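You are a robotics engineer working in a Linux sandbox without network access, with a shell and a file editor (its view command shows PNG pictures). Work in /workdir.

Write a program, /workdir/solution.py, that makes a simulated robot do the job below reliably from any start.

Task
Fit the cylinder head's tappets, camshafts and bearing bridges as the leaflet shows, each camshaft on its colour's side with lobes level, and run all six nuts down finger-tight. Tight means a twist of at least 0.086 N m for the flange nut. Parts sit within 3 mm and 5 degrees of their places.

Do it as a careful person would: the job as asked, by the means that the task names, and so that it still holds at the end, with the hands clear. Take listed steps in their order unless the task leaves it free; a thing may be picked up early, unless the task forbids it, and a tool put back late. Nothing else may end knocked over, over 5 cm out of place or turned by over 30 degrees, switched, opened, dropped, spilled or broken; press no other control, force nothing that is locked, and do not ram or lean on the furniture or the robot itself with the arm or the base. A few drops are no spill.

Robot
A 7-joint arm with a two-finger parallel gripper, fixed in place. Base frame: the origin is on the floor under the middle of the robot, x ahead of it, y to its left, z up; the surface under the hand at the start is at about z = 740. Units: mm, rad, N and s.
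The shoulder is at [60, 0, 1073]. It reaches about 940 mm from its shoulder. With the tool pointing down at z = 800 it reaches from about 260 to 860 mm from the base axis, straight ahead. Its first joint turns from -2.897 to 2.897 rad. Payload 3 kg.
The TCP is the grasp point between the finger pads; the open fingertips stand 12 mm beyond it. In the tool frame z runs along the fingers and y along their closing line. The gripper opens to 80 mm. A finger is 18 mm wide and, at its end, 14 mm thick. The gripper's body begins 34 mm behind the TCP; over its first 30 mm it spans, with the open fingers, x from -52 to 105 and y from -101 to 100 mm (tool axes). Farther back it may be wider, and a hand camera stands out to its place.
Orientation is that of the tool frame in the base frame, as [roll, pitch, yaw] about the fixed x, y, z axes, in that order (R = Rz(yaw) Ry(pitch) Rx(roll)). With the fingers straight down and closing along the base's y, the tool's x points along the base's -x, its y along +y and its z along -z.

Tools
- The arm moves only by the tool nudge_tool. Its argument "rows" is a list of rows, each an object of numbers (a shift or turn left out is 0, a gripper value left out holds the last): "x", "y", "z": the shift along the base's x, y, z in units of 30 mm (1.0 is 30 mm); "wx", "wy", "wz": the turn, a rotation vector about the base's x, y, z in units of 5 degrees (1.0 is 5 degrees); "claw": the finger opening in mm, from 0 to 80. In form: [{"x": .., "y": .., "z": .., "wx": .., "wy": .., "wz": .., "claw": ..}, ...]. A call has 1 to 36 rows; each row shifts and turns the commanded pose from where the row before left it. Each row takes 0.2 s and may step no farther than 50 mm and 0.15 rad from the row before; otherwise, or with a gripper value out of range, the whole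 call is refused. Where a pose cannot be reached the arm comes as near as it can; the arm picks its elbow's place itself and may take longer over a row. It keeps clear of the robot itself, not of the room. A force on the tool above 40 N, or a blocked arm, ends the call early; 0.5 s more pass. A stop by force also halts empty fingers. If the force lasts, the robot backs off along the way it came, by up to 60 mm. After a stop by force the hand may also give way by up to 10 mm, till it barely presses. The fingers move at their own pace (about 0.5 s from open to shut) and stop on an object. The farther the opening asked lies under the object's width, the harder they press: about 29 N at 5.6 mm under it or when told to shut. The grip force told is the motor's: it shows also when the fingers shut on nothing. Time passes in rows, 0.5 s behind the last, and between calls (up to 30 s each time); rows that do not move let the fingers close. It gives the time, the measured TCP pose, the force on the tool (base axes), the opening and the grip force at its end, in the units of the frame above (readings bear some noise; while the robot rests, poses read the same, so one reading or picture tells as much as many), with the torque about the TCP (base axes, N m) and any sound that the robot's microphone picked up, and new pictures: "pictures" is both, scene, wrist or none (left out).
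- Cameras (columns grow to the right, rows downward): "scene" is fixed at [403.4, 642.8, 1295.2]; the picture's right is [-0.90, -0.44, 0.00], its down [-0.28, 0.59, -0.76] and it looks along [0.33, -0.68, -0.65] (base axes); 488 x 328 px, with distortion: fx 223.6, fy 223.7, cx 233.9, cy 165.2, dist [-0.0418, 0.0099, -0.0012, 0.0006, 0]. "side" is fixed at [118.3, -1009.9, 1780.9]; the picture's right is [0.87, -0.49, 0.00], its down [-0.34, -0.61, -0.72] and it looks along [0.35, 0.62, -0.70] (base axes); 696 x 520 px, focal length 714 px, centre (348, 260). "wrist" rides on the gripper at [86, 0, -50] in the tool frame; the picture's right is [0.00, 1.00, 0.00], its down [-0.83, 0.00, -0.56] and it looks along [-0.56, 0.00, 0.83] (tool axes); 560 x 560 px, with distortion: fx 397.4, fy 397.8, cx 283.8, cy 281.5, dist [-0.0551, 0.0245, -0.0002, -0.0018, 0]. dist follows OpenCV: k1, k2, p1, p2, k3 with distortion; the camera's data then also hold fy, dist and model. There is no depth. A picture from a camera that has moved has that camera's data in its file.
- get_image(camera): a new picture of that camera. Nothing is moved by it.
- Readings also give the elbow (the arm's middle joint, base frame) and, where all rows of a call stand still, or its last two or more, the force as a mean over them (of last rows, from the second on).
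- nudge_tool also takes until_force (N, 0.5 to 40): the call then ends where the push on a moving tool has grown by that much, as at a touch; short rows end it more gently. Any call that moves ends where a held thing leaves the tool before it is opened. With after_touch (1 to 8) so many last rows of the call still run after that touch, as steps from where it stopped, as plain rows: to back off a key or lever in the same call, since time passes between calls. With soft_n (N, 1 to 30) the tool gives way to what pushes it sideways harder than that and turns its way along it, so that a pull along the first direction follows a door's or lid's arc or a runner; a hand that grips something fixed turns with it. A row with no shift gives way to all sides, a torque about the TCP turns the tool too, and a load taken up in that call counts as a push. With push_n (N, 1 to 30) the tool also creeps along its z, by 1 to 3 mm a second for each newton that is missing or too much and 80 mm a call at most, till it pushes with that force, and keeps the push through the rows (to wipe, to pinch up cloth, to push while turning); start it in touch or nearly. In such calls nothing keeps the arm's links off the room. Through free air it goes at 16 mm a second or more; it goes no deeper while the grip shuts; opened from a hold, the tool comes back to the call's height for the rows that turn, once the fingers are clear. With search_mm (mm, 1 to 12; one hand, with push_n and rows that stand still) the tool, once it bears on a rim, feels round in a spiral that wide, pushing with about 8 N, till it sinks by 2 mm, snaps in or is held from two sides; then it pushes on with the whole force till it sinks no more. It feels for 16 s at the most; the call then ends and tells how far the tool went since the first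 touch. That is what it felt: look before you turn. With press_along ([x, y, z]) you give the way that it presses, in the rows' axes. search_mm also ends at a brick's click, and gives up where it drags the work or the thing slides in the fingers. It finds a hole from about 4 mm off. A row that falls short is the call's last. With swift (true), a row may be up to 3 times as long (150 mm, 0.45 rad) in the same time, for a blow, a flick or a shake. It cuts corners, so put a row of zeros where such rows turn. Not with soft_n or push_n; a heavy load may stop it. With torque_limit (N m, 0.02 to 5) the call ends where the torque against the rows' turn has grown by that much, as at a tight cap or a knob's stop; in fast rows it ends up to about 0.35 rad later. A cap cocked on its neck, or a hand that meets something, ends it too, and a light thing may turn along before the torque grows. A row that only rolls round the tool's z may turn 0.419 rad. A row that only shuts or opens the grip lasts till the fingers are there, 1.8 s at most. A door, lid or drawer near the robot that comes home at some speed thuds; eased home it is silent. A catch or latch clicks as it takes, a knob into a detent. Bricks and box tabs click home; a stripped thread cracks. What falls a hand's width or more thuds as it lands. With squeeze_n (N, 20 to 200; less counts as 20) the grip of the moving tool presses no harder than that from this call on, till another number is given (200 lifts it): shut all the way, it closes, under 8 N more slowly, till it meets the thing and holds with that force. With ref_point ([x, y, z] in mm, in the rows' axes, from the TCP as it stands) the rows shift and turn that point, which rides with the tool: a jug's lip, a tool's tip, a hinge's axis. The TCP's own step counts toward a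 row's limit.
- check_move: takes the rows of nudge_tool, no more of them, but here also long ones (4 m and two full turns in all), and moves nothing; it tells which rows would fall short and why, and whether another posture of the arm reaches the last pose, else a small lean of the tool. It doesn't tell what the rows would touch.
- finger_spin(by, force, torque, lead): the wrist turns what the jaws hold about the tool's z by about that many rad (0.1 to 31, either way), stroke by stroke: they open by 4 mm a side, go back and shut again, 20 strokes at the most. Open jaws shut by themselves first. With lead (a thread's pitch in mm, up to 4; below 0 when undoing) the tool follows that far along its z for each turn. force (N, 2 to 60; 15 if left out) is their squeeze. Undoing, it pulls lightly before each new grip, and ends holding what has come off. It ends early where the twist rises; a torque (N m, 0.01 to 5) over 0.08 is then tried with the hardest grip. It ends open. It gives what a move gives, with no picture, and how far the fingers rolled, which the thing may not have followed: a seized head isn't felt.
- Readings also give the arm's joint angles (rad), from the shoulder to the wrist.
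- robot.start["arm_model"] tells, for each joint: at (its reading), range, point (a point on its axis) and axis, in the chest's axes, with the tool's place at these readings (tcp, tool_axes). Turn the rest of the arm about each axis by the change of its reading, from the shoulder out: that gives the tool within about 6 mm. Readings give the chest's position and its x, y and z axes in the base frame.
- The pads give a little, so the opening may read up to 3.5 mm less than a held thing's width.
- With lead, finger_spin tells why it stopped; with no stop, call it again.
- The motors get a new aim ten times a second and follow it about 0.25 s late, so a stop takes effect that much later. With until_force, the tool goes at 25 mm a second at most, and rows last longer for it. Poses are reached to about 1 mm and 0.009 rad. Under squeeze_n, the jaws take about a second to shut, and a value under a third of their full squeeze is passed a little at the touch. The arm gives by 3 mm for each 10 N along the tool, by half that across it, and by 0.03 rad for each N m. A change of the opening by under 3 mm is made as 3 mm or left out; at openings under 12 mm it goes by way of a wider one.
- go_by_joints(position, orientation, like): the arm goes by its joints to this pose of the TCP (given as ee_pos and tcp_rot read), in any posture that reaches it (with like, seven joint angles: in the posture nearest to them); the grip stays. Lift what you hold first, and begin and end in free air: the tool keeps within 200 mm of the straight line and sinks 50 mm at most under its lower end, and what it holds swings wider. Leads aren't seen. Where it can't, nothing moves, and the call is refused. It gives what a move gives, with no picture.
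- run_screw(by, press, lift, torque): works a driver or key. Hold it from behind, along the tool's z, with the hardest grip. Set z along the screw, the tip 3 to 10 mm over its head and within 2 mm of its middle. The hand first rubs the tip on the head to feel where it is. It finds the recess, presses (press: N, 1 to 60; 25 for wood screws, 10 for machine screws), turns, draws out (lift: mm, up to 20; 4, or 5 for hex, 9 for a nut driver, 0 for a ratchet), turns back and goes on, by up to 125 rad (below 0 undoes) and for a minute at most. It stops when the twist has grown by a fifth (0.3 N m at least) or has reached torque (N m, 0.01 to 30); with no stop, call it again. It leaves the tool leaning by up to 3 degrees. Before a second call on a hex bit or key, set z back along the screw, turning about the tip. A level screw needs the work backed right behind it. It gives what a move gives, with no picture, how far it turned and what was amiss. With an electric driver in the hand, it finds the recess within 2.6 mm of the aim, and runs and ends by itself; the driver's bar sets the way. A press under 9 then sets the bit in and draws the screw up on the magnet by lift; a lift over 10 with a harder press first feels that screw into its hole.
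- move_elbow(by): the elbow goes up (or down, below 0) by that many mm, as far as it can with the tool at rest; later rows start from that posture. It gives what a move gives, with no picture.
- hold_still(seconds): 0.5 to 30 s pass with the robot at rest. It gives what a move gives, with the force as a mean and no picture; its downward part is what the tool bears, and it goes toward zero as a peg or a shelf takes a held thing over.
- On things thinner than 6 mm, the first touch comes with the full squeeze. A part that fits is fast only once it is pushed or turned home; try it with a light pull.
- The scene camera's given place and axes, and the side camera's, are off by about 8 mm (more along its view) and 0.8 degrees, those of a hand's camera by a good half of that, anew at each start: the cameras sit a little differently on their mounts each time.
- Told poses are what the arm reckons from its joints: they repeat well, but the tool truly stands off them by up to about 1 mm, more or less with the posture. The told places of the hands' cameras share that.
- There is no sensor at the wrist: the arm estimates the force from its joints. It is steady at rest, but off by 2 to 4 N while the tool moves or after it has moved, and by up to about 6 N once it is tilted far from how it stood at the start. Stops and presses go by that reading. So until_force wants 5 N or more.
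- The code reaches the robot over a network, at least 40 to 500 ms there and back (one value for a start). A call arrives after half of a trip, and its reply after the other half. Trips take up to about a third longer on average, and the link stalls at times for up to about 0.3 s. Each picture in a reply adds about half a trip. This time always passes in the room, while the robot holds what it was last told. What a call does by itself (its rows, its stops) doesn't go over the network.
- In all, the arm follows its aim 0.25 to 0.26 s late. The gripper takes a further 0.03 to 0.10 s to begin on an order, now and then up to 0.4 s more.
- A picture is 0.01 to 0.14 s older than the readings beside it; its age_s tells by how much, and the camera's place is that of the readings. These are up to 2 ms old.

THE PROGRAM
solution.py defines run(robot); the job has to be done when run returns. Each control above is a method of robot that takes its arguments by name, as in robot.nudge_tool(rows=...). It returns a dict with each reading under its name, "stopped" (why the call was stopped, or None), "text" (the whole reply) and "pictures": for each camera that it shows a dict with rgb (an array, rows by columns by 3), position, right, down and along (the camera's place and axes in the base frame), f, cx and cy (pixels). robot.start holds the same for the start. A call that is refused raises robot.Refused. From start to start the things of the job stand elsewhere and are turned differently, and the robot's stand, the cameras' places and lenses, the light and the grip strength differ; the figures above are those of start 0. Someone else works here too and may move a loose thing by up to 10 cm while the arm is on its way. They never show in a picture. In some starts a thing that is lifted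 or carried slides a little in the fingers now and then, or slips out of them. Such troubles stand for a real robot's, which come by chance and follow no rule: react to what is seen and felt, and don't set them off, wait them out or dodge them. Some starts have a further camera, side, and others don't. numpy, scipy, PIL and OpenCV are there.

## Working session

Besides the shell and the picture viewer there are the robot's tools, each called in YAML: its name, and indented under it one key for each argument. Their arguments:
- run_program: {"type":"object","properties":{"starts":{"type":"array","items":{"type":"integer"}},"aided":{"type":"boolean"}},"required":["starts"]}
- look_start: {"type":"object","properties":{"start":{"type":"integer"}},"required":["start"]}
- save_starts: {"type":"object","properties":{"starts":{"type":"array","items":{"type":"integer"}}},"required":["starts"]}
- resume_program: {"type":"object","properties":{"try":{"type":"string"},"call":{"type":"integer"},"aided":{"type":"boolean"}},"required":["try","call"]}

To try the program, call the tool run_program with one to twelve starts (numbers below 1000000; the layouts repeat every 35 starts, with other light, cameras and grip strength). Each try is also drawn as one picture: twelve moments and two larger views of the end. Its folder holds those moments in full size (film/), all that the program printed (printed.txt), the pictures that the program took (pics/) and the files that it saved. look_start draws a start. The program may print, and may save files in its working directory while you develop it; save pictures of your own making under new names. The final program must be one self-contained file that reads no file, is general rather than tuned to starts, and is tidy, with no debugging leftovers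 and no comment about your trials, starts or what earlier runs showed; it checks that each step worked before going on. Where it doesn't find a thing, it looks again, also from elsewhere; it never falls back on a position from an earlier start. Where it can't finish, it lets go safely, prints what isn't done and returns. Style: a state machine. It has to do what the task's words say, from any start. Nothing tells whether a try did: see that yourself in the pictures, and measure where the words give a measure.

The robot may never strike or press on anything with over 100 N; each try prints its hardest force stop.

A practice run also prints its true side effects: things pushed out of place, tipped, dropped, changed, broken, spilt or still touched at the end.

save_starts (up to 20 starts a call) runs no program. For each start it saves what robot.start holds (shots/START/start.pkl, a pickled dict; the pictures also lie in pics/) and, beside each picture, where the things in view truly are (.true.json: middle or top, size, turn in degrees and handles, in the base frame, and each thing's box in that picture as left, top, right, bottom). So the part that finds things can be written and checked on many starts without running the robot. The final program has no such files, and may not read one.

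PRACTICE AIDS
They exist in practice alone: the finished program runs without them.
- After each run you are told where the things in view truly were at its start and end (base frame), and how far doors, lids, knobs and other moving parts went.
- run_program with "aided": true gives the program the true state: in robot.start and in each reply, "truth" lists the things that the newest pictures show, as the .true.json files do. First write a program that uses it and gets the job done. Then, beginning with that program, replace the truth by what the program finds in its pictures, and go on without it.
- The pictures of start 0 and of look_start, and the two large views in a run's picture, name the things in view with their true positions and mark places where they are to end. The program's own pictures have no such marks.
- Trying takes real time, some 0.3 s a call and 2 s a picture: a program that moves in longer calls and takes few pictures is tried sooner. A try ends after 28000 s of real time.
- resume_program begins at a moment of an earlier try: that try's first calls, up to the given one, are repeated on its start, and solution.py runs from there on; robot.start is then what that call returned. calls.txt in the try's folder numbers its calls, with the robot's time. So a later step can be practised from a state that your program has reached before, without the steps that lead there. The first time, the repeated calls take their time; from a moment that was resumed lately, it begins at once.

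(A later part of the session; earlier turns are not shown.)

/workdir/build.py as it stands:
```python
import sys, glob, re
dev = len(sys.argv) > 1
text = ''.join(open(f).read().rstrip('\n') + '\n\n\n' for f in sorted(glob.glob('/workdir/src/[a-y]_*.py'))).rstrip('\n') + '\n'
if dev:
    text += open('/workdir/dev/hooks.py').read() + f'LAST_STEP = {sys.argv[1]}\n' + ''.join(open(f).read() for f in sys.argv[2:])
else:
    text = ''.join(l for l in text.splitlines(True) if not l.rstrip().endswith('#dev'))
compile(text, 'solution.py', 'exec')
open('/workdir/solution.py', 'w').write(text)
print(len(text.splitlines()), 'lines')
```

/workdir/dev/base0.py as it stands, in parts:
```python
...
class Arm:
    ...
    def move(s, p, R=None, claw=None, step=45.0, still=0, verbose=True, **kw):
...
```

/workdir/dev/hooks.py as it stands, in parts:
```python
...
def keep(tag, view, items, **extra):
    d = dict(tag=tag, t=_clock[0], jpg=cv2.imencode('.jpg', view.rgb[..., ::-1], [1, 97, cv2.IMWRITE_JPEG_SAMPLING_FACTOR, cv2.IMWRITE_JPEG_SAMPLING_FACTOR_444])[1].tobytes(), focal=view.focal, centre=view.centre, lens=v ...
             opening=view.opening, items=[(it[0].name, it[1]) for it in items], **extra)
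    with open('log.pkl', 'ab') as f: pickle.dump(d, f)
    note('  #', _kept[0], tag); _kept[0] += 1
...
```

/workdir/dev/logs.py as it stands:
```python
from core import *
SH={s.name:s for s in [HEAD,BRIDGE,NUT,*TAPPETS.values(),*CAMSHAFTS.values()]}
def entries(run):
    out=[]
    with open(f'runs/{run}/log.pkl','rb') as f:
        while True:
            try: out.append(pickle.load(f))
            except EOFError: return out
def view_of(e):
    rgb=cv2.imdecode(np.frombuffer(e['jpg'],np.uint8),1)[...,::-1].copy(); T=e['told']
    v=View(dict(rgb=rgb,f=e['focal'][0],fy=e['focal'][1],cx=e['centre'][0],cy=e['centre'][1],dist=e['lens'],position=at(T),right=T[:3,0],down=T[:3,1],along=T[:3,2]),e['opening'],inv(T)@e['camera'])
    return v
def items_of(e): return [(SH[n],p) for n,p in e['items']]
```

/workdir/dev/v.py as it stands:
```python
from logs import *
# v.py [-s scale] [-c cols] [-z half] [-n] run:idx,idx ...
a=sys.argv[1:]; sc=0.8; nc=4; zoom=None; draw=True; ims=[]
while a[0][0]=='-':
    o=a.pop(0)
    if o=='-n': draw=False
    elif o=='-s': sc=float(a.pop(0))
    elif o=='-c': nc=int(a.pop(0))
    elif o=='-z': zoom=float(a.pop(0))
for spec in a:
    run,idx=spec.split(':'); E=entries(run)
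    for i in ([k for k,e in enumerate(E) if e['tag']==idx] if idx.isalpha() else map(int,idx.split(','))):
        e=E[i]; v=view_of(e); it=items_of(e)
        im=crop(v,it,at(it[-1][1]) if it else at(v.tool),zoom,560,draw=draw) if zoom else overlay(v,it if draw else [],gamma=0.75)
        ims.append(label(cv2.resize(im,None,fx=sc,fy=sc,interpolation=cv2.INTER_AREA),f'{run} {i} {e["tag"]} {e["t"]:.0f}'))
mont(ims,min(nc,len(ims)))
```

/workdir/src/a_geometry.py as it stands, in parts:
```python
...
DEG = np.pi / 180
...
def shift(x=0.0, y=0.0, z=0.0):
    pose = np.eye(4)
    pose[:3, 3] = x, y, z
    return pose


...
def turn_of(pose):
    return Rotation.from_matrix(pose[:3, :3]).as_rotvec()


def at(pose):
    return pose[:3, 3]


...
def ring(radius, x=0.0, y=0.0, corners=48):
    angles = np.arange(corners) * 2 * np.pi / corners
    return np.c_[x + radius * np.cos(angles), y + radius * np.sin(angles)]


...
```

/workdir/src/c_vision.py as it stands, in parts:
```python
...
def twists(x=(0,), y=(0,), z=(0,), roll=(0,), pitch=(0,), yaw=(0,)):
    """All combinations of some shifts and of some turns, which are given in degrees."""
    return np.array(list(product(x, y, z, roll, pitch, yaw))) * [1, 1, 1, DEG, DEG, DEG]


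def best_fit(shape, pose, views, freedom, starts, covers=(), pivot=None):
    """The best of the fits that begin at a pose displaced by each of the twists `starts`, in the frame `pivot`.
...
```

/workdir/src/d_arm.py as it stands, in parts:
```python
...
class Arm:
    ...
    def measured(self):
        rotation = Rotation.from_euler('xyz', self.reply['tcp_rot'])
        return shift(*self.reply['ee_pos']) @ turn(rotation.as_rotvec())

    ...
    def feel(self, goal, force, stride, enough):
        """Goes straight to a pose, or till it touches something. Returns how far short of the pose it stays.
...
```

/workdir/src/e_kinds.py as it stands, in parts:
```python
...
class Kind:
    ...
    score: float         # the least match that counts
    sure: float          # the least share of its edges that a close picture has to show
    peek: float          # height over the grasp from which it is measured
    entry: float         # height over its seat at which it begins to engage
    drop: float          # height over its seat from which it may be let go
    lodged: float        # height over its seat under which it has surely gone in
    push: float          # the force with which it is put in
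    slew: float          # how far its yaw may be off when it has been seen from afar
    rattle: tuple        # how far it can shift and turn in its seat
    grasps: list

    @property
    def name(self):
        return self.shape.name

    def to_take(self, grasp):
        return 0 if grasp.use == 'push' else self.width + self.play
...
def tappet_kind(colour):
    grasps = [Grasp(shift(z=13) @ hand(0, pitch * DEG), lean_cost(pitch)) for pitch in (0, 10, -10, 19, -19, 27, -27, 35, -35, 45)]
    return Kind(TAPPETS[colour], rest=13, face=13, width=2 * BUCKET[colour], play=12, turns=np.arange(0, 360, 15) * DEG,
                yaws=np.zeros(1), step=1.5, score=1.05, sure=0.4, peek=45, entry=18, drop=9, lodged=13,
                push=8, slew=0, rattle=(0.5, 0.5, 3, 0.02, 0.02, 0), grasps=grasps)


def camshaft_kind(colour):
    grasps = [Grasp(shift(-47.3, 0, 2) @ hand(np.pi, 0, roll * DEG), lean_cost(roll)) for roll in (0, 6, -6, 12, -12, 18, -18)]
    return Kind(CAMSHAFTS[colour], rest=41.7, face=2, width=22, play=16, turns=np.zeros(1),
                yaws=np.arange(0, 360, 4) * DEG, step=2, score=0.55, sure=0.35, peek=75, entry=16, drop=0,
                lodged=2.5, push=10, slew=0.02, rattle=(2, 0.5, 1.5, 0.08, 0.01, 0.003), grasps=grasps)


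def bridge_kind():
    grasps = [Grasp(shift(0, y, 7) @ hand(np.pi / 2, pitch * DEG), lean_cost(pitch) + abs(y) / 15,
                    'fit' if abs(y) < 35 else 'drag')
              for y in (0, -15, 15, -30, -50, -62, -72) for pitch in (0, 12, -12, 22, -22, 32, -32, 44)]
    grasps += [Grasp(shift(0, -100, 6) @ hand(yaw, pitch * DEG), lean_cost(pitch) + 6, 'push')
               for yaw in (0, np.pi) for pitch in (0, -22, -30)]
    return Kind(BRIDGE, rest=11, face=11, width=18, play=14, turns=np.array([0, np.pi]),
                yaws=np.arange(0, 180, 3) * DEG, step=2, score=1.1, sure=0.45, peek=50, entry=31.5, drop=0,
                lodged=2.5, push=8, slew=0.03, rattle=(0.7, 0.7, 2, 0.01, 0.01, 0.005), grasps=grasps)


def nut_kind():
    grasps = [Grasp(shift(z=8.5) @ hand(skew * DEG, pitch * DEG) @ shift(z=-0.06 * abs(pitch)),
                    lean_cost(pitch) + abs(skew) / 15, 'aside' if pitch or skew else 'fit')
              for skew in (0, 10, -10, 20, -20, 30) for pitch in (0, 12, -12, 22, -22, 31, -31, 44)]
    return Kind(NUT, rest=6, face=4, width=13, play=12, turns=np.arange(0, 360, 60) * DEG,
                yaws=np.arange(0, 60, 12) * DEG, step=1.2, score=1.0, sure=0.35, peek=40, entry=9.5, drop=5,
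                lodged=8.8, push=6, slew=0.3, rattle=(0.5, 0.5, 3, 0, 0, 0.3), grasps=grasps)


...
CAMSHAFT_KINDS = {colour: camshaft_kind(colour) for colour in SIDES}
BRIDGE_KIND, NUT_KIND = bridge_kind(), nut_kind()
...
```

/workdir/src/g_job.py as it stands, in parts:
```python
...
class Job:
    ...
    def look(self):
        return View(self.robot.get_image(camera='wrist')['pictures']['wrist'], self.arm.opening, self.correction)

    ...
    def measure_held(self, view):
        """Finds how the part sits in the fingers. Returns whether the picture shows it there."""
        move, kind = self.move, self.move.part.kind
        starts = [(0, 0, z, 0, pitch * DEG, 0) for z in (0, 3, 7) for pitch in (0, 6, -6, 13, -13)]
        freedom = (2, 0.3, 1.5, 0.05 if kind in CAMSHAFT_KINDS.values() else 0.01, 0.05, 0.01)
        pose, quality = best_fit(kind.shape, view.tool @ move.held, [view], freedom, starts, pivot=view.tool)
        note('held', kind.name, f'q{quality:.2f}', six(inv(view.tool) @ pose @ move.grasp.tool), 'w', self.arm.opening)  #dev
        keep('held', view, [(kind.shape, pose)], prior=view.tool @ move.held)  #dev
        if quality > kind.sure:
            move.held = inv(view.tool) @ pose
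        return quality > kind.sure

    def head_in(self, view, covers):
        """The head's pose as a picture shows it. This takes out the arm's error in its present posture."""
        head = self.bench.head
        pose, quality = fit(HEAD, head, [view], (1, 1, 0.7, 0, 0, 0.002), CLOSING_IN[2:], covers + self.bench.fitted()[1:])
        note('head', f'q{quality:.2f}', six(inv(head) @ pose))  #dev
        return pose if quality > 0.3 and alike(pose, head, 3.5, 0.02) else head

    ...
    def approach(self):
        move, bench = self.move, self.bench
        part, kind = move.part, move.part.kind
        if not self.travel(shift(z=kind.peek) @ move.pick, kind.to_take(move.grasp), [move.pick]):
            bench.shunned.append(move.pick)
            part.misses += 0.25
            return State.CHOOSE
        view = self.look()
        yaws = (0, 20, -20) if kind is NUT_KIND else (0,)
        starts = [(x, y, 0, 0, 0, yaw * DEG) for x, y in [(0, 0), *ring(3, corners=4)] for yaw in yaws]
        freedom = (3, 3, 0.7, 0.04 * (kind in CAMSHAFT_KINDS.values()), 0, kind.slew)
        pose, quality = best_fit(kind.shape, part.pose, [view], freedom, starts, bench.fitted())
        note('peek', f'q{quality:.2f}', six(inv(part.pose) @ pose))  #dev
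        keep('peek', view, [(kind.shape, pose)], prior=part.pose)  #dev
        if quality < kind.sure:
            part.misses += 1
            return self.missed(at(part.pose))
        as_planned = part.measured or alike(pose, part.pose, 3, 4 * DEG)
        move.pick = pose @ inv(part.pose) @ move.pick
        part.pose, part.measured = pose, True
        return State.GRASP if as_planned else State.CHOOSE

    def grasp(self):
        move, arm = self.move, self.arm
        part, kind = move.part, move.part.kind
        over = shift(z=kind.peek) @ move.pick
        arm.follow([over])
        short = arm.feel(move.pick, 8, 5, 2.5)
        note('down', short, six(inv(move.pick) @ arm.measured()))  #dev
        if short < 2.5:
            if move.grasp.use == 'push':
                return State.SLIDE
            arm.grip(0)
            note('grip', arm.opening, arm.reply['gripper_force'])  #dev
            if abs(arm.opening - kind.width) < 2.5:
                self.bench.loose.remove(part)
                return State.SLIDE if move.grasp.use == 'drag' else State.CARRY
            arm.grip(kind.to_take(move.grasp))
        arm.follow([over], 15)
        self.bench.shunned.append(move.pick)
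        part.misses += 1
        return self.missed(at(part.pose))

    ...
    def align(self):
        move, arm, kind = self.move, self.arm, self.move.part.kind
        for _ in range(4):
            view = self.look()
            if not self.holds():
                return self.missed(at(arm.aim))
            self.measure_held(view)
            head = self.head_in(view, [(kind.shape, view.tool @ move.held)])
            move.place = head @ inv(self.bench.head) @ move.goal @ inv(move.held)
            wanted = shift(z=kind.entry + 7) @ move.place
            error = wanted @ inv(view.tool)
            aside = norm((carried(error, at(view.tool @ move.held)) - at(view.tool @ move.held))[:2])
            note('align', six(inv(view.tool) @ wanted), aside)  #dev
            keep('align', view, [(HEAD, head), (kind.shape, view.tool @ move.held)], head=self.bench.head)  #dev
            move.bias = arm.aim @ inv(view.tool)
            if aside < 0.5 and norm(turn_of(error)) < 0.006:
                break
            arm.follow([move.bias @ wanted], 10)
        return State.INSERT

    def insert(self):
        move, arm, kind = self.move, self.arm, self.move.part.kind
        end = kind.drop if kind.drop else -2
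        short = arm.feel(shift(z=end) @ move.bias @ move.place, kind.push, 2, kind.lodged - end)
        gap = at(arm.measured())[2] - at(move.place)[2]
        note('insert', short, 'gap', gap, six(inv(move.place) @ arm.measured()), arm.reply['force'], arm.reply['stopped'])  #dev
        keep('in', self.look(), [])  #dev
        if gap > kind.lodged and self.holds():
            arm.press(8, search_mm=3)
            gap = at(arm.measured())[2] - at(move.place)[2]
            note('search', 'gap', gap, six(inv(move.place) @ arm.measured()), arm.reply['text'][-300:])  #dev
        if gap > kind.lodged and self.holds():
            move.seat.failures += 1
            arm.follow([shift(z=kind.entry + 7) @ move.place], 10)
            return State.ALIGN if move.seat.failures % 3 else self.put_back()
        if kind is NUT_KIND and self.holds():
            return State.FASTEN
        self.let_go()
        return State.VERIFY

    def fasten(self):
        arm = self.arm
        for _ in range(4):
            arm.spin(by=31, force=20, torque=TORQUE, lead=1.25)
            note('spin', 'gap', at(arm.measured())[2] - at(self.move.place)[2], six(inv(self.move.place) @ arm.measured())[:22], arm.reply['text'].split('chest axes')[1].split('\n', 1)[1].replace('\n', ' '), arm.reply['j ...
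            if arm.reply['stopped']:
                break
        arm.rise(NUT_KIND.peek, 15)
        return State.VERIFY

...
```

```bash
cd /workdir; python3 - <<'E'
s=open('src/e_kinds.py').read()
s=s.replace("    rattle: tuple  ","    sway: tuple          # how far it tends to shift and turn in the fingers, in the tool's axes\n    rattle: tuple  ")
s=s.replace("slew=0, rattle","slew=0, sway=(2, 0.3, 1.5, 0.01, 0.05, 0), rattle")
s=s.replace("slew=0.02, rattle","slew=0.02, sway=(2, 0.3, 1.5, 0.15, 0.05, 0.01), rattle")
s=s.replace("slew=0.03, rattle","slew=0.03, sway=(2, 0.3, 1.5, 0.005, 0.006, 0.01), rattle")
s=s.replace("slew=0.3, rattle","slew=0.3, sway=(1, 0.3, 1, 0.005, 0.03, 0.01), rattle")
s=s.replace("lodged=2.5, push=8,","lodged=12, push=8,")
open('src/e_kinds.py','w').write(s)
s=open('src/g_job.py').read()
s=s.replace('''        starts = [(0, 0, z, 0, pitch * DEG, 0) for z in (0, 3, 7) for pitch in (0, 6, -6, 13, -13)]
        freedom = (2, 0.3, 1.5, 0.05 if kind in CAMSHAFT_KINDS.values() else 0.01, 0.05, 0.01)
        pose, quality = best_fit(kind.shape, view.tool @ move.held, [view], freedom, starts, pivot=view.tool)
''','''        starts = twists(x=(0, -3, 3), z=(0, -3, 3, 7), pitch=(0, -7, 7, -14, 14))
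        pose, quality = best_fit(kind.shape, view.tool @ move.held, [view], kind.sway, starts, pivot=view.tool)
''')
s=s.replace('''        yaws = (0, 20, -20) if kind is NUT_KIND else (0,)
        starts = [(x, y, 0, 0, 0, yaw * DEG) for x, y in [(0, 0), *ring(3, corners=4)] for yaw in yaws]
''','''        starts = twists(x=(0, -3, 3), y=(0, -3, 3), yaw=(0, 20, -20) if kind is NUT_KIND else (0,))
''')
s=s.replace('''        yaws = (0, 20, -20) if kind is NUT_KIND else (0,)
        starts = [(0, 0, z, 0, 0, yaw * DEG) for z in (0, 3, 6) for yaw in yaws]
''','''        starts = twists(z=(0, 3, 6), yaw=(0, 20, -20) if kind is NUT_KIND else (0,))
''')
s=s.replace("CLOSING_IN[2:]","CLOSING_IN")
s=s.replace('''                self.bench.loose.remove(part)
''','''                self.bench.loose.remove(part)
                move.held = shift(*at(inv(arm.measured()) @ move.pick) * (1, 0, 1)) @ move.held
''')
s=s.replace("if aside < 0.5 and norm(turn_of(error)) < 0.006:","if aside < 0.6 and norm(turn_of(error)) < 0.012:")
s=s.replace("arm.reply['text'][-300:])","arm.reply['stopped'])")
s=s.replace("short = arm.feel(shift(z=end) @ move.bias @ move.place, kind.push, 2, kind.lodged - end)","short = arm.feel(shift(z=end) @ move.bias @ move.place, kind.push, 2, 4.5)")
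s=s.replace("            if arm.reply['stopped']:\n                break","            keep('spun', self.look(), [])  #dev\n            if arm.reply['stopped']:\n                break")
open('src/g_job.py','w').write(s)
E
python3 build.py 6
```

```text
1510 lines
```

run_program:
  starts: [35,63,65,49]

```text
start 35: the program ran to its end; ended at 364 s after 255 calls; force stops 0; side effects: none; picture: runs/010_start35/film.png
truly, at the start (base frame, mm): blue inlet camshaft middle [601.0, -407.0, 781.0], turned -78.0 degrees; wide bucket tappet middle [521.0, 308.0, 753.0], turned -87.0 degrees; wide bucket tappet middle [619.0, 159.0, 753.0], turned -91.0 degrees; wide bucket tappet middle [665.0, 240.0, 753.0], turned -89.0 degrees; wide bucket tappet middle [703.0, 45.0, 753.0], turned -86.0 degrees; red exhaust camshaft middle [674.0, -393.0, 781.0], turned -78.0 degrees; narrow bucket tappet middle [611.0, 221.0, 753.0], turned -95.0 degrees; narrow bucket tappet middle [653.0, 79.0, 753.0], turned -75.0 degrees; narrow bucket tappet middle [617.0, 302.0, 753.0], turned -92.0 degrees; narrow bucket tappet middle [721.0, 177.0, 753.0], turned -94.0 degrees; bearing bridge middle [492.0, 245.0, 751.0], turned -75.0 degrees; bearing bridge middle [439.0, 183.0, 751.0], turned -94.0 degrees; bearing bridge middle [492.0, 110.0, 751.0], turned -68.0 degrees; flange nut middle [378.0, -260.0, 746.0], turned -85.0 degrees; flange nut middle [520.0, -257.0, 746.0], turned -87.0 degrees; flange nut middle [460.0, -312.0, 746.0], turned -55.0 degrees
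truly, at the end (base frame, mm): blue inlet camshaft middle [601.0, -407.0, 781.0], turned -78.0 degrees; wide bucket tappet middle [615.0, -131.0, 835.0], turned -134.0 degrees; wide bucket tappet middle [615.0, -31.0, 835.0], turned 178.0 degrees; wide bucket tappet middle [615.0, -69.0, 835.0], turned 1.0 degrees; wide bucket tappet middle [615.0, -169.0, 835.0], turned -175.0 degrees; red exhaust camshaft middle [674.0, -393.0, 781.0], turned -78.0 degrees; narrow bucket tappet middle [535.0, -69.0, 835.0], turned -50.0 degrees; narrow bucket tappet middle [535.0, -131.0, 835.0], turned -94.0 degrees; narrow bucket tappet middle [535.0, -31.0, 835.0], turned -138.0 degrees; narrow bucket tappet middle [641.0, 33.0, 754.0], turned -99.0 degrees; bearing bridge middle [492.0, 245.0, 751.0], turned -75.0 degrees; bearing bridge middle [439.0, 183.0, 751.0], turned -94.0 degrees; bearing bridge middle [492.0, 110.0, 751.0], turned -68.0 degrees; flange nut middle [378.0, -260.0, 746.0], turned -85.0 degrees; flange nut middle [520.0, -257.0, 746.0], turned -87.0 degrees; flange nut middle [460.0, -312.0, 746.0], turned -55.0 degrees
Not done: the red tappet at [ 69. -40.] mm from the middle of the head.
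Not done: the blue camshaft at [ 0. 40.] mm from the middle of the head.
Not done: the red camshaft at [  0. -40.] mm from the middle of the head.
Not done: the bridge at [-100.    0.] mm from the middle of the head.
Not done: the bridge at [0. 0.] mm from the middle of the head.
Not done: the bridge at [100.   0.] mm from the middle of the head.
Not done: the nut at [  0. -69.] mm from the middle of the head.
Not done: the nut at [ 0. 69.] mm from the middle of the head.
Not done: the nut at [-100.  -69.] mm from the middle of the head.
Not done: the nut at [-100.   69.] mm from the middle of the head.
Not done: the nut at [100. -69.] mm from the middle of the head.
Not done: the nut at [100.  69.] mm from the middle of the head.

start 63: the program ran to its end; ended at 1405 s after 427 calls; force stops 0; side effects: none; picture: runs/010_start63/film.png
truly, at the start (base frame, mm): blue inlet camshaft middle [679.0, 95.0, 781.0], turned -57.0 degrees; wide bucket tappet middle [150.0, 523.0, 753.0], turned -51.0 degrees; wide bucket tappet middle [287.0, 453.0, 753.0], turned -9.0 degrees; wide bucket tappet middle [381.0, 625.0, 753.0], turned -39.0 degrees; wide bucket tappet middle [444.0, 507.0, 753.0], turned -28.0 degrees; red exhaust camshaft middle [741.0, 135.0, 781.0], turned -57.0 degrees; narrow bucket tappet middle [219.0, 525.0, 753.0], turned -36.0 degrees; narrow bucket tappet middle [264.0, 375.0, 753.0], turned -64.0 degrees; narrow bucket tappet middle [298.0, 645.0, 753.0], turned -28.0 degrees; narrow bucket tappet middle [336.0, 570.0, 753.0], turned -11.0 degrees; bearing bridge middle [145.0, 435.0, 751.0], turned -51.0 degrees; bearing bridge middle [179.0, 370.0, 751.0], turned -40.0 degrees; bearing bridge middle [365.0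, 358.0, 751.0], turned -36.0 degrees; flange nut middle [438.0, 13.0, 746.0], turned -50.0 degrees; flange nut middle [549.0, 75.0, 746.0], turned -49.0 degrees; flange nut middle [617.0, -112.0, 746.0], turned -63.0 degrees
truly, at the end (base frame, mm): blue inlet camshaft middle [497.0, 302.0, 864.0], turned -45.0 degrees; wide bucket tappet middle [528.0, 272.0, 835.0], turned -95.0 degrees; wide bucket tappet middle [457.0, 342.0, 835.0], turned -84.0 degrees; wide bucket tappet middle [555.0, 245.0, 835.0], turned -67.0 degrees; wide bucket tappet middle [484.0, 315.0, 835.0], turned -44.0 degrees; red exhaust camshaft middle [442.0, 244.0, 864.0], turned -45.0 degrees; narrow bucket tappet middle [471.0, 215.0, 835.0], turned 85.0 degrees; narrow bucket tappet middle [498.0, 188.0, 835.0], turned -109.0 degrees; narrow bucket tappet middle [427.0, 259.0, 835.0], turned -72.0 degrees; narrow bucket tappet middle [400.0, 286.0, 835.0], turned -37.0 degrees; bearing bridge middle [477.0, 266.0, 875.0], turned 135.0 degrees; bearing bridge middle [548.0, 195.0, 875.0], turned -45.0 degrees; bearing bridge middle [406.0, 336.0, 875.0], turned 135.0 degrees; flange nut middle [358.0, 287.0, 892.0], turned -16.0 degrees; flange nut middle [526.0, 314.0, 892.0], turned -26.0 degrees; flange nut middle [429.0, 216.0, 892.0], turned -17.0 degrees

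start 65: the program ran to its end; ended at 471 s after 341 calls; force stops 0; side effects: none; picture: runs/010_start65/film.png
truly, at the start (base frame, mm): blue inlet camshaft middle [804.0, -37.0, 781.0], turned -49.0 degrees; wide bucket tappet middle [235.0, 489.0, 753.0], turned -22.0 degrees; wide bucket tappet middle [485.0, 346.0, 753.0], turned -57.0 degrees; wide bucket tappet middle [540.0, 518.0, 753.0], turned -63.0 degrees; wide bucket tappet middle [399.0, 409.0, 753.0], turned -77.0 degrees; red exhaust camshaft middle [859.0, 11.0, 781.0], turned -49.0 degrees; narrow bucket tappet middle [284.0, 460.0, 753.0], turned -60.0 degrees; narrow bucket tappet middle [389.0, 344.0, 753.0], turned -34.0 degrees; narrow bucket tappet middle [506.0, 566.0, 753.0], turned -40.0 degrees; narrow bucket tappet middle [465.0, 493.0, 753.0], turned -33.0 degrees; bearing bridge middle [183.0, 380.0, 751.0], turned -67.0 degrees; bearing bridge middle [283.0, 325.0, 751.0], turned -39.0 degrees; bearing bridge middle [391.0, 237.0, 751.0], turned -19.0 degrees; flange nut middle [499.0, 5.0, 746.0], turned -61.0 degrees; flange nut middle [603.0, -103.0, 746.0], turned -79.0 degrees; flange nut middle [664.0, -85.0, 746.0], turned -58.0 degrees
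truly, at the end (base frame, mm): blue inlet camshaft middle [568.0, 231.0, 864.0], turned -45.0 degrees; wide bucket tappet middle [528.0, 271.0, 835.0], turned -86.0 degrees; wide bucket tappet middle [625.0, 174.0, 835.0], turned -76.0 degrees; wide bucket tappet middle [599.0, 201.0, 835.0], turned -92.0 degrees; red exhaust camshaft middle [512.0, 174.0, 864.0], turned -45.0 degrees; narrow bucket tappet middle [471.0, 215.0, 835.0], turned -20.0 degrees; narrow bucket tappet middle [541.0, 144.0, 835.0], turned -71.0 degrees; narrow bucket tappet middle [498.0, 188.0, 835.0], turned -32.0 degrees; bearing bridge middle [548.0, 195.0, 875.0], turned 135.0 degrees; bearing bridge middle [619.0, 124.0, 875.0], turned -45.0 degrees; bearing bridge middle [391.0, 237.0, 751.0], turned -19.0 degrees; flange nut middle [499.0, 5.0, 746.0], turned -61.0 degrees; flange nut middle [603.0, -103.0, 746.0], turned -79.0 degrees; flange nut middle [664.0, -85.0, 746.0], turned -58.0 degrees; flange nut middle [524.0, -48.0, 746.0], turned -13.0 degrees; flange nut middle [645.0, 1.0, 746.0], turned -50.0 degrees
Not done: the bridge at [-100.    0.] mm from the middle of the head.
Not done: the nut at [  0. -69.] mm from the middle of the head.
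Not done: the nut at [ 0. 69.] mm from the middle of the head.
Not done: the nut at [-100.  -69.] mm from the middle of the head.
Not done: the nut at [-100.   69.] mm from the middle of the head.
Not done: the nut at [100. -69.] mm from the middle of the head.
Not done: the nut at [100.  69.] mm from the middle of the head.

start 49: the program ran to its end; ended at 847 s after 494 calls; force stops 0; side effects: none; picture: runs/010_start49/film.png
truly, at the start (base frame, mm): blue inlet camshaft middle [733.0, 143.0, 781.0], turned -50.0 degrees; wide bucket tappet middle [220.0, 637.0, 753.0], turned -36.0 degrees; wide bucket tappet middle [412.0, 483.0, 753.0], turned -50.0 degrees; wide bucket tappet middle [442.0, 621.0, 753.0], turned -35.0 degrees; wide bucket tappet middle [504.0, 594.0, 753.0], turned -57.0 degrees; red exhaust camshaft middle [790.0, 190.0, 781.0], turned -50.0 degrees; narrow bucket tappet middle [303.0, 607.0, 753.0], turned -50.0 degrees; narrow bucket tappet middle [519.0, 510.0, 753.0], turned -78.0 degrees; narrow bucket tappet middle [180.0, 680.0, 753.0], turned -50.0 degrees; narrow bucket tappet middle [284.0, 538.0, 753.0], turned -37.0 degrees; bearing bridge middle [155.0, 536.0, 751.0], turned -16.0 degrees; bearing bridge middle [288.0, 371.0, 751.0], turned -22.0 degrees; bearing bridge middle [216.0, 417.0, 751.0], turned -37.0 degrees; flange nut middle [518.0, 186.0, 746.0], turned -34.0 degrees; flange nut middle [532.0, 131.0, 746.0], turned -60.0 degrees; flange nut middle [628.0, -34.0, 746.0], turned -63.0 degrees
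truly, at the end (base frame, mm): blue inlet camshaft middle [748.0, 154.0, 781.0], turned -53.0 degrees; wide bucket tappet middle [483.0, 386.0, 835.0], turned -65.0 degrees; wide bucket tappet middle [554.0, 316.0, 835.0], turned -64.0 degrees; wide bucket tappet middle [456.0, 413.0, 835.0], turned -110.0 degrees; wide bucket tappet middle [528.0, 342.0, 835.0], turned -72.0 degrees; red exhaust camshaft middle [807.0, 198.0, 781.0], turned -53.0 degrees; narrow bucket tappet middle [400.0, 356.0, 835.0], turned -92.0 degrees; narrow bucket tappet middle [498.0, 259.0, 835.0], turned -151.0 degrees; narrow bucket tappet middle [471.0, 286.0, 835.0], turned 149.0 degrees; narrow bucket tappet middle [427.0, 330.0, 835.0], turned -81.0 degrees; bearing bridge middle [155.0, 536.0, 751.0], turned -16.0 degrees; bearing bridge middle [269.0, 315.0, 751.0], turned -22.0 degrees; bearing bridge middle [216.0, 417.0, 751.0], turned -37.0 degrees; flange nut middle [518.0, 186.0, 746.0], turned -34.0 degrees; flange nut middle [532.0, 131.0, 746.0], turned -60.0 degrees; flange nut middle [628.0, -34.0, 746.0], turned -63.0 degrees
Not done: the blue camshaft at [ 0. 40.] mm from the middle of the head.
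Not done: the red camshaft at [  0. -40.] mm from the middle of the head.
Not done: the bridge at [-100.    0.] mm from the middle of the head.
Not done: the bridge at [0. 0.] mm from the middle of the head.
Not done: the bridge at [100.   0.] mm from the middle of the head.
Not done: the nut at [  0. -69.] mm from the middle of the head.
Not done: the nut at [ 0. 69.] mm from the middle of the head.
Not done: the nut at [-100.  -69.] mm from the middle of the head.
Not done: the nut at [-100.   69.] mm from the middle of the head.
Not done: the nut at [100. -69.] mm from the middle of the head.
Not done: the nut at [100.  69.] mm from the middle of the head.
```

```bash
cd /workdir; echo; ./n 010_start63 440 | grep -v '#\|head q\|have\|STOP' | cut -c1-230 | head -64; echo; grep -h 'LOST\|SOUND' runs/010_*/notes.txt | sed 's/stopped in row.*one//' | cut -c1-150
```

```text
441 down 0.00 [0.2 -0.3 -2.2][0.1 -0. -0.3]
442 grip 12.50 28.80
443 held nut q0.89 [0.1 0.2 2.6][-0. -0.1 0. ] w 12.50
449 held nut q0.52 [0. 0.2 2.6][-0. 0.2 0. ] w 12.50
449 align [1.1 0.3 2.3][-0.3 -0.6 0. ] 1.05
450 held nut q0.58 [0.2 0.2 2.5][-0. 0.2 -0. ] w 12.50
450 align [-0.2 0.3 -0.3][0.3 -0.1 0. ] 0.34
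453 insert 4.25 gap 7.23 [0.9 0.1 -7.2][-0.1 -0.2 -0.1] [1.3, -0.5, -0.4] stopped in row 6: TOUCH
513 spin gap 2.83 [0.7 0.1 -2.8][-0.4 fingers rolled: 20.246 strokes: 7 [0.305, -0.063, 0.227, 2.642, 0.037, 0.552, 1.637]
587 spin gap -1.17 [1.1 -0.2 1.2][1.1 fingers rolled: 17.104 strokes: 8 stopped: the twist at the wrist rose to the torque asked for [0.312, -0.052, 0.222, 2.644, 0.033, 
588 verify q0.91 [-0.3 -0.1 -0.4][-0. -0. -3.6]
588 move nut [151.2 -206. -94. ] fit c1.3 [36.1 -0. -0. ] -> [-100. -69. 52.] [120. -0. -0.]
592 peek q0.93 [0.1 0.2 -0.5][0. 0. 3.4]
596 down 0.00 [-0.1 -0.5 -0.6][-0. -0.3 0.2]
597 grip 12.50 29.50
598 held nut q1.00 [-1. 0.2 0.6][-0. 0.7 -0. ] w 12.50
603 held nut q1.00 [-1. 0.2 0.6][-0. 0.6 -0. ] w 12.50
603 align [-0.4 -0.5 0.7][-0. 0.1 0. ] 0.63
604 held nut q1.00 [-1. 0.2 0.6][-0.1 0.6 -0. ] w 12.50
604 align [0.1 0.4 -0.4][-0. 0.1 0. ] 0.47
607 insert 2.55 gap 6.77 [0.1 -0.4 -6.8][0. -0.1 -0.1] [-0.5, -2.7, -0.4] stopped in row 6: TOUCH
666 spin gap 2.67 [-1.3 -0.4 -2.7][0.4 fingers rolled: 18.5 strokes: 7 [0.178, -0.113, 0.611, 2.688, 0.112, 0.536, 2.072]
733 spin gap -1.73 [-0.5 -0.8 1.7][1.1 fingers rolled: 18.5 strokes: 7 [0.262, -0.094, 0.522, 2.69, 0.063, 0.524, 1.765]
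754 spin gap -1.23 [-1.6 0.4 1.2][0.4 fingers rolled: 0.733 strokes: 2 stopped: the twist at the wrist rose to the torque asked for [0.492, -0.084, 0.286, 2.684, 0.019, 0
755 verify q0.85 [0.1 0.1 0.1][-0. 0. -1.1]
755 move nut [266.6 -143.8 -94. ] fit c1.3 [80.6 -0. -0. ] -> [-100. 69. 52.] [-180. -0. -0.]
760 peek q0.96 [0.2 -0.3 -0.3][0. 0. 2.8]
764 down 0.00 [0.1 -0. -0.9][0.2 0.1 -0.3]
765 grip 12.50 28.90
766 held nut q1.00 [-0.8 0.1 1.1][-0. -0. -0.] w 12.50
772 held nut q0.85 [-0.8 0.2 1. ][-0. 0.7 -0. ] w 12.50
772 align [-0.2 -0.1 1. ][0. -0.5 0.3] 0.29
775 insert 3.12 gap 7.46 [0.2 -0.4 -7.5][0.2 0.2 0.2] [-1.2, -0.3, 1.3] stopped in row 7: TOUCH
834 spin gap 3.56 [-0.4 -0.1 -3.6][-1. fingers rolled: 19.024 strokes: 7 [0.702, 0.248, 0.07, 2.218, -0.028, 0.67, 1.763]
908 spin gap 0.26 [-0.6 -0.4 -0.3][1.9 fingers rolled: 18.012 strokes: 8 stopped: the twist at the wrist rose to the torque asked for [0.532, 0.257, 0.241, 2.227, -0.112,
910 verify q0.65 [-0.3 -0.1 -0.4][-0. 0. -6.9]
910 move nut [324. -112.2 -94. ] fit c1.4 [-61. -0. 0.] -> [100. -69. 52.] [0. -0. 0.]
915 peek q0.79 [-0.6 -0.6 -0.7][0. 0. 0.2]
919 down 0.00 [0.1 -0.1 -0. ][-0. 0.3 0.2]
920 grip 12.50 28.80
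921 held nut q0.81 [-0.3 0.2 0.3][-0. -0.1 -0. ] w 12.50
926 held nut q0.71 [2.3 0.3 -2.4][-0. 8.7 -0. ] w 12.50
926 align [-3.4 0.5 2.8][0. -9. -0.2] 4.36
927 held nut q0.66 [-0.6 0.2 0.5][-0. 0.7 -0. ] w 12.50
927 align [4. -0.4 -3.4][0.2 8. 0.1] 5.69
928 held nut q0.72 [-0.5 0.2 0.3][-0. 0.7 -0. ] w 12.50
928 align [-0.8 0.1 0.2][-0.3 0.1 0.2] 0.77
930 held nut q0.76 [-0.4 0.3 0.3][-0. 0.6 -0. ] w 12.50
930 align [-0.6 0.9 0.1][0.3 0. -0.3] 1.02
933 insert 2.57 gap 7.36 [-0.7 0.8 -7.4][0.2 0.1 -0.2] [-0.2, -2.0, -1.4] stopped in row 6: TOUCH
1000 spin gap 2.96 [0. 1.2 -3. ][0.5 fingers rolled: 19.373 strokes: 7 [0.225, 0.038, 0.098, 2.517, -0.028, 0.592, 1.651]
1073 spin gap -0.84 [-0.4 1.2 0.8][0.6 fingers rolled: 18.012 strokes: 8 stopped: the twist at the wrist rose to the torque asked for [0.166, 0.051, 0.155, 2.512, -0.033,
1075 verify q0.79 [0.1 0.2 -0.4][-0. 0. -2.4]
1075 move nut [253. -93. -94.] fit c1.4 [-3.3 -0. 0. ] -> [100. 69. 52.] [120. -0. -0.]
1078 peek q0.78 [-0.2 -0.7 -0.7][0. 0. -3.6]
1082 down 0.00 [0.2 -0. -0.5][-0. -0.1 -0.1]
1083 grip 12.50 29.00
1084 held nut q0.74 [-1.1 0.2 0.4][-0. 0.8 0. ] w 12.50
1089 held nut q0.98 [-1.7 0.2 2. ][-0. 0.1 -0. ] w 12.50
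1089 align [0.1 -0.5 -1.4][0. 0.6 -0.2] 0.55
1092 insert 2.02 gap 6.75 [-0.6 -0.4 -6.8][0. -0.5 -0.3] [1.1, -1.1, 1.0] stopped in row 6: TOUCH
1151 spin gap 3.45 [-2.3 -0. -3.5][0.1 fingers rolled: 18.326 strokes: 7 [0.497, 0.337, -0.072, 2.079, 0.028, 0.716, 1.723]
1218 spin gap -0.75 [-2. -0.4 0.7][0.9 fingers rolled: 18.85 strokes: 7 [0.517, 0.347, -0.091, 2.072, 0.026, 0.723, 1.737]
1238 spin gap -0.35 [-1.7 -0.7 0.3][0.4 fingers rolled: 0.559 strokes: 2 stopped: the twist at the wrist rose to the torque asked for [-0.012, 0.382, 0.45, 2.066, -0.26, 

209 SOUND ['heard: thud']
209 LOST  [673.4  46.5 911.8]
177 LOST  [344.2 412.6 813.4]
```

```bash
cd /workdir; ./n 010_start35 250 | grep -v 'head q\|have [bn]\|have red c' | tail -32 | cut -c1-140; echo; ./n 010_start49 250 | grep -v '#\|head q\|have [n]\|have bri' | grep -A42 -m1 'camshaft.*->'| cut -c1-140
```

```text
261 # 73 held
261 align [-0.6 0.1 0. ][0.1 0. -0.1] 0.64
261 # 74 align
262 held red tappet q0.88 [-0.3 1.8 0.2][-0.1 -0.2 -0. ] w 26.70
262 # 75 held
262 align [-0.2 -0.3 -0.5][0.1 0. -0.1] 0.36
262 # 76 align
265 insert 0.00 gap 10.23 [0.7 2. -10.2][0.1 -0.1 0.1] [4.1, -2.8, 1.6] None
265 # 77 in
268 verify q0.99 [-0.4 0.2 0.4][-0.4 -0.7 0. ]
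268 # 78 verify
282 # 79 survey
282 # 80 survey
282 # 81 survey
282 # 82 survey
282 # 83 survey
282 # 84 survey
282 have red tappet 1 
314 # 85 survey
314 # 86 survey
314 # 87 survey
314 # 88 survey
314 # 89 survey
314 # 90 survey
314 have red tappet 1 
347 # 91 survey
347 # 92 survey
347 # 93 survey
347 # 94 survey
347 # 95 survey
347 # 96 survey
347 have red tappet 1 

450 move blue camshaft [336. 46.3 -58.3] fit c0.6 [130.1 -0. -0. ] -> [0. 40. 24.] [-180. -0. -0.]
453 peek q0.71 [-0.6 -0.9 0.5][-0.7 0. 0.1]
459 down 0.00 [-0. 0.1 -0.1][-0. -0. 0.3]
460 grip 29.70 28.90
470 have blue camshaft 1 [335. 43.]0.57
470 have red camshaft 1 [341. 116.]0.72
470 move red camshaft [341.5 116.2 -58.3] fit c1.2 [127.8 -0. 0. ] -> [0. -40. 24.] [-180. -0. -0.]
478 peek q0.71 [1.3 4.3 0.2][-2. -0. 2.1]
478 move red camshaft [343.3 120.3 -58.1] fit c0.3 [129.9 -0. 2. ] -> [0. -40. 24.] [-180. -0. -0.]
480 peek q0.77 [-0.1 0.5 0.2][-1.7 0. 0.1]
487 down 0.00 [0.3 -0.1 0.3][-0.3 0.2 0. ]
488 grip 29.70 29.00
497 have blue camshaft 1 [337. 47.]0.60
497 have red camshaft 1 [341. 117.]0.65
497 move blue camshaft [336.6 47.5 -58.3] fit c2.8 [128.9 -0. -12. ] -> [0. 40. 24.] [-180. -0. -12.]
505 peek q0.56 [-1. 1.9 1. ][1.1 -0. 0.7]
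513 down 17.86 [-0.1 -3.3 -17.6][-0.6 -0.1 0. ]
521 have blue camshaft 1 [334. 43.]0.56
521 have red camshaft 1 [342. 120.]0.69
521 move red camshaft [341.9 119.8 -58.3] fit c2.9 [131.6 -0. -12. ] -> [0. -40. 24.] [-180. -0. -12.]
530 peek q0.21 [1.4 4.4 0.6][0.5 0. 0.1]
537 have blue camshaft 1 [337. 48.]0.60
537 have red camshaft 1 [342. 120.]0.66
537 move red camshaft [341.8 119.6 -58.3] fit c3.6 [131.6 -0. -12. ] -> [0. -40. 24.] [-180. -0. -12.]
546 peek q0.22 [1.3 4. 0.7][0.5 -0. 0.2]
553 have blue camshaft 1 [337. 48.]0.60
553 have red camshaft 1 [341. 117.]0.66
553 move red camshaft [341.3 116.8 -58.3] fit c4.1 [128.9 -0. -12. ] -> [0. -40. 24.] [-180. -0. -12.]
560 peek q0.16 [2.2 3. -0.2][-0. 0. 0.7]
566 have blue camshaft 1 [337. 47.]0.57
566 have red camshaft 1 [344. 121.]0.66
566 move blue camshaft [336.7 47.3 -58.3] fit c3.7 [128.3 -0. 0. ] -> [0. 40. 24.] [-180. -0. -0.]
573 peek q0.63 [-0.9 2.1 0.4][0.2 -0. 1.3]
579 down 0.00 [0.1 -1.9 0.6][0.7 -0.1 -0.2]
580 grip 29.70 28.30
590 have blue camshaft 1 [336. 49.]0.56
590 have red camshaft 1 [342. 120.]0.71
590 move blue camshaft [336.4 49.3 -58.3] fit c5.8 [131.9 -0. -12. ] -> [0. 40. 24.] [-180. -0. -12.]
599 peek q0.22 [-0.9 4.3 0.2][-0.4 0. 0.8]
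607 have blue camshaft 1 [337. 49.]0.56
607 have red camshaft 1 [342. 120.]0.71
607 move blue camshaft [336.6 49.2 -58.3] fit c6.3 [132. -0. -12.] -> [0. 40. 24.] [-180. -0. -12.]
615 peek q0.22 [-1. 4.2 0.2][0.1 0. 0.7]
```

```bash
cd /workdir; ./n 010_start49 450 530 | grep '#' | tr '\n' ' '; ./n 010_start35 205 220 | grep '#' | tr '\n' ' '; grep ' cal ' runs/010_*/notes.txt | grep -v '#'; grep -c . runs/010_start49/notes.txt; ./n 010_start49 30 450 | grep 'move\|LOST' | cut -c1-110
```

```text
450 # 116 verify 453 # 117 peek 470 # 118 again 470 # 119 again 478 # 120 peek 480 # 121 peek 497 # 122 again 497 # 123 again 505 # 124 peek 521 # 125 again 521 # 126 again 530 # 127 peek 206 # 58 held 216 # 59 again 216 # 60 again runs/010_start35/notes.txt:27 cal [573.5 -99.8 842.2][ -0.   -0.  -90.5] [9.5 7.  2. ][ 0.6 -1.5  0.1]
runs/010_start35/notes.txt:41 cal [ 574.  -100.1  841. ][  0.    0.  -89.9] [5.4 4.  6.7][ 0.  -0.6 -0.3]
runs/010_start49/notes.txt:29 cal [473.7 335.1 837.3][  0.    0.  -43.7] [-2.9  5.   3.4][ 0.4  0.3 -0.4]
runs/010_start49/notes.txt:47 cal [473.6 335.7 838. ][  0.    0.  -44.4] [-2.4  3.7  4.9][ 0.1  0.2 -0.1]
runs/010_start63/notes.txt:28 cal [476.6 265.2 840.4][  0.   0. -45.] [ 0.9  1.4 -4.8][-0.1  0.4 -0. ]
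runs/010_start63/notes.txt:44 cal [476.6 265.2 840.4][  0.   0. -45.] [ 1.2  1.5 -4.9][-0.1  0.4 -0.1]
runs/010_start65/notes.txt:28 cal [548.5 194.7 840.4][  0.    0.  -45.1] [2.6 4.  1.1][ 0.2 -0.5  0.3]
runs/010_start65/notes.txt:44 cal [548.5 194.7 840.3][  0.    0.  -45.1] [2.3 3.7 1.1][ 0.2 -0.4  0.3]
644
47 move blue tappet [-222.1 187.2 -87. ] fit c1.1 [-150. -0. -0.] -> [-69. 40. -5.] [-180. -0. -0.]
74 move blue tappet [-224.2 185. -86.3] fit c0.6 [-150. -0. -0.] -> [-69. 40. -5.] [-180. -0. -0.]
110 move blue tappet [-394.4 42.6 -87. ] fit c1.0 [165. -0. -0.] -> [-31. 40. -5.] [-180. -0. -0.]
115 move blue tappet [-390.6 41.8 -85.8] fit c0.5 [165. -0. -0.] -> [-31. 40. -5.] [-180. -0. -0.]
164 move blue tappet [-158.2 211.8 -87. ] fit c1.0 [150. -0. 0.] -> [31. 40. -5.] [-180. -0. -0.]
168 move blue tappet [-156.9 208.8 -86.5] fit c0.5 [150. -0. 0.] -> [31. 40. -5.] [-180. -0. -0.]
202 move blue tappet [-144.2 65.5 -87. ] fit c5.5 [-30. -27. 0.] -> [69. 40. -5.] [0. -27. 0.]
218 move blue tappet [-146.9 59.5 -87. ] fit c5.3 [-30. -27. 0.] -> [69. 40. -5.] [0. -27. 0.]
250 move red tappet [-314.1 71. -87. ] fit c1.4 [0. -0. 0.] -> [-69. -40. -5.] [0. -0. 0.]
282 move red tappet [-279.2 6.9 -87. ] fit c1.3 [0. -0. 0.] -> [-31. -40. -5.] [0. -0. 0.]
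309 move red tappet [-453. 44.3 -87. ] fit c1.2 [15. -0. 0.] -> [31. -40. -5.] [0. -0. 0.]
321 move red tappet [-449.3 37.2 -87. ] fit c1.3 [120. -0. -0.] -> [31. -40. -5.] [0. -0. 0.]
328 move red tappet [-446.6 41.7 -86.4] fit c0.8 [120. -0. -0.] -> [31. -40. -5.] [0. -0. 0.]
361 move red tappet [-88.7 154.3 -87. ] fit c1.9 [-150. -0. -0.] -> [69. -40. -5.] [-180. -0. -0.]
372 move red tappet [-92. 159.1 -87. ] fit c0.6 [-150. -0. -0.] -> [69. -40. -5.] [-180. -0. -0.]
450 move blue camshaft [336. 46.3 -58.3] fit c0.6 [130.1 -0. -0. ] -> [0. 40. 24.] [-180. -0. -0.]
```

```bash
cd /workdir; python3 dev/v.py -s 0.7 -c 5 010_start49:cal 010_start35:cal
```

```text
(no output)
```

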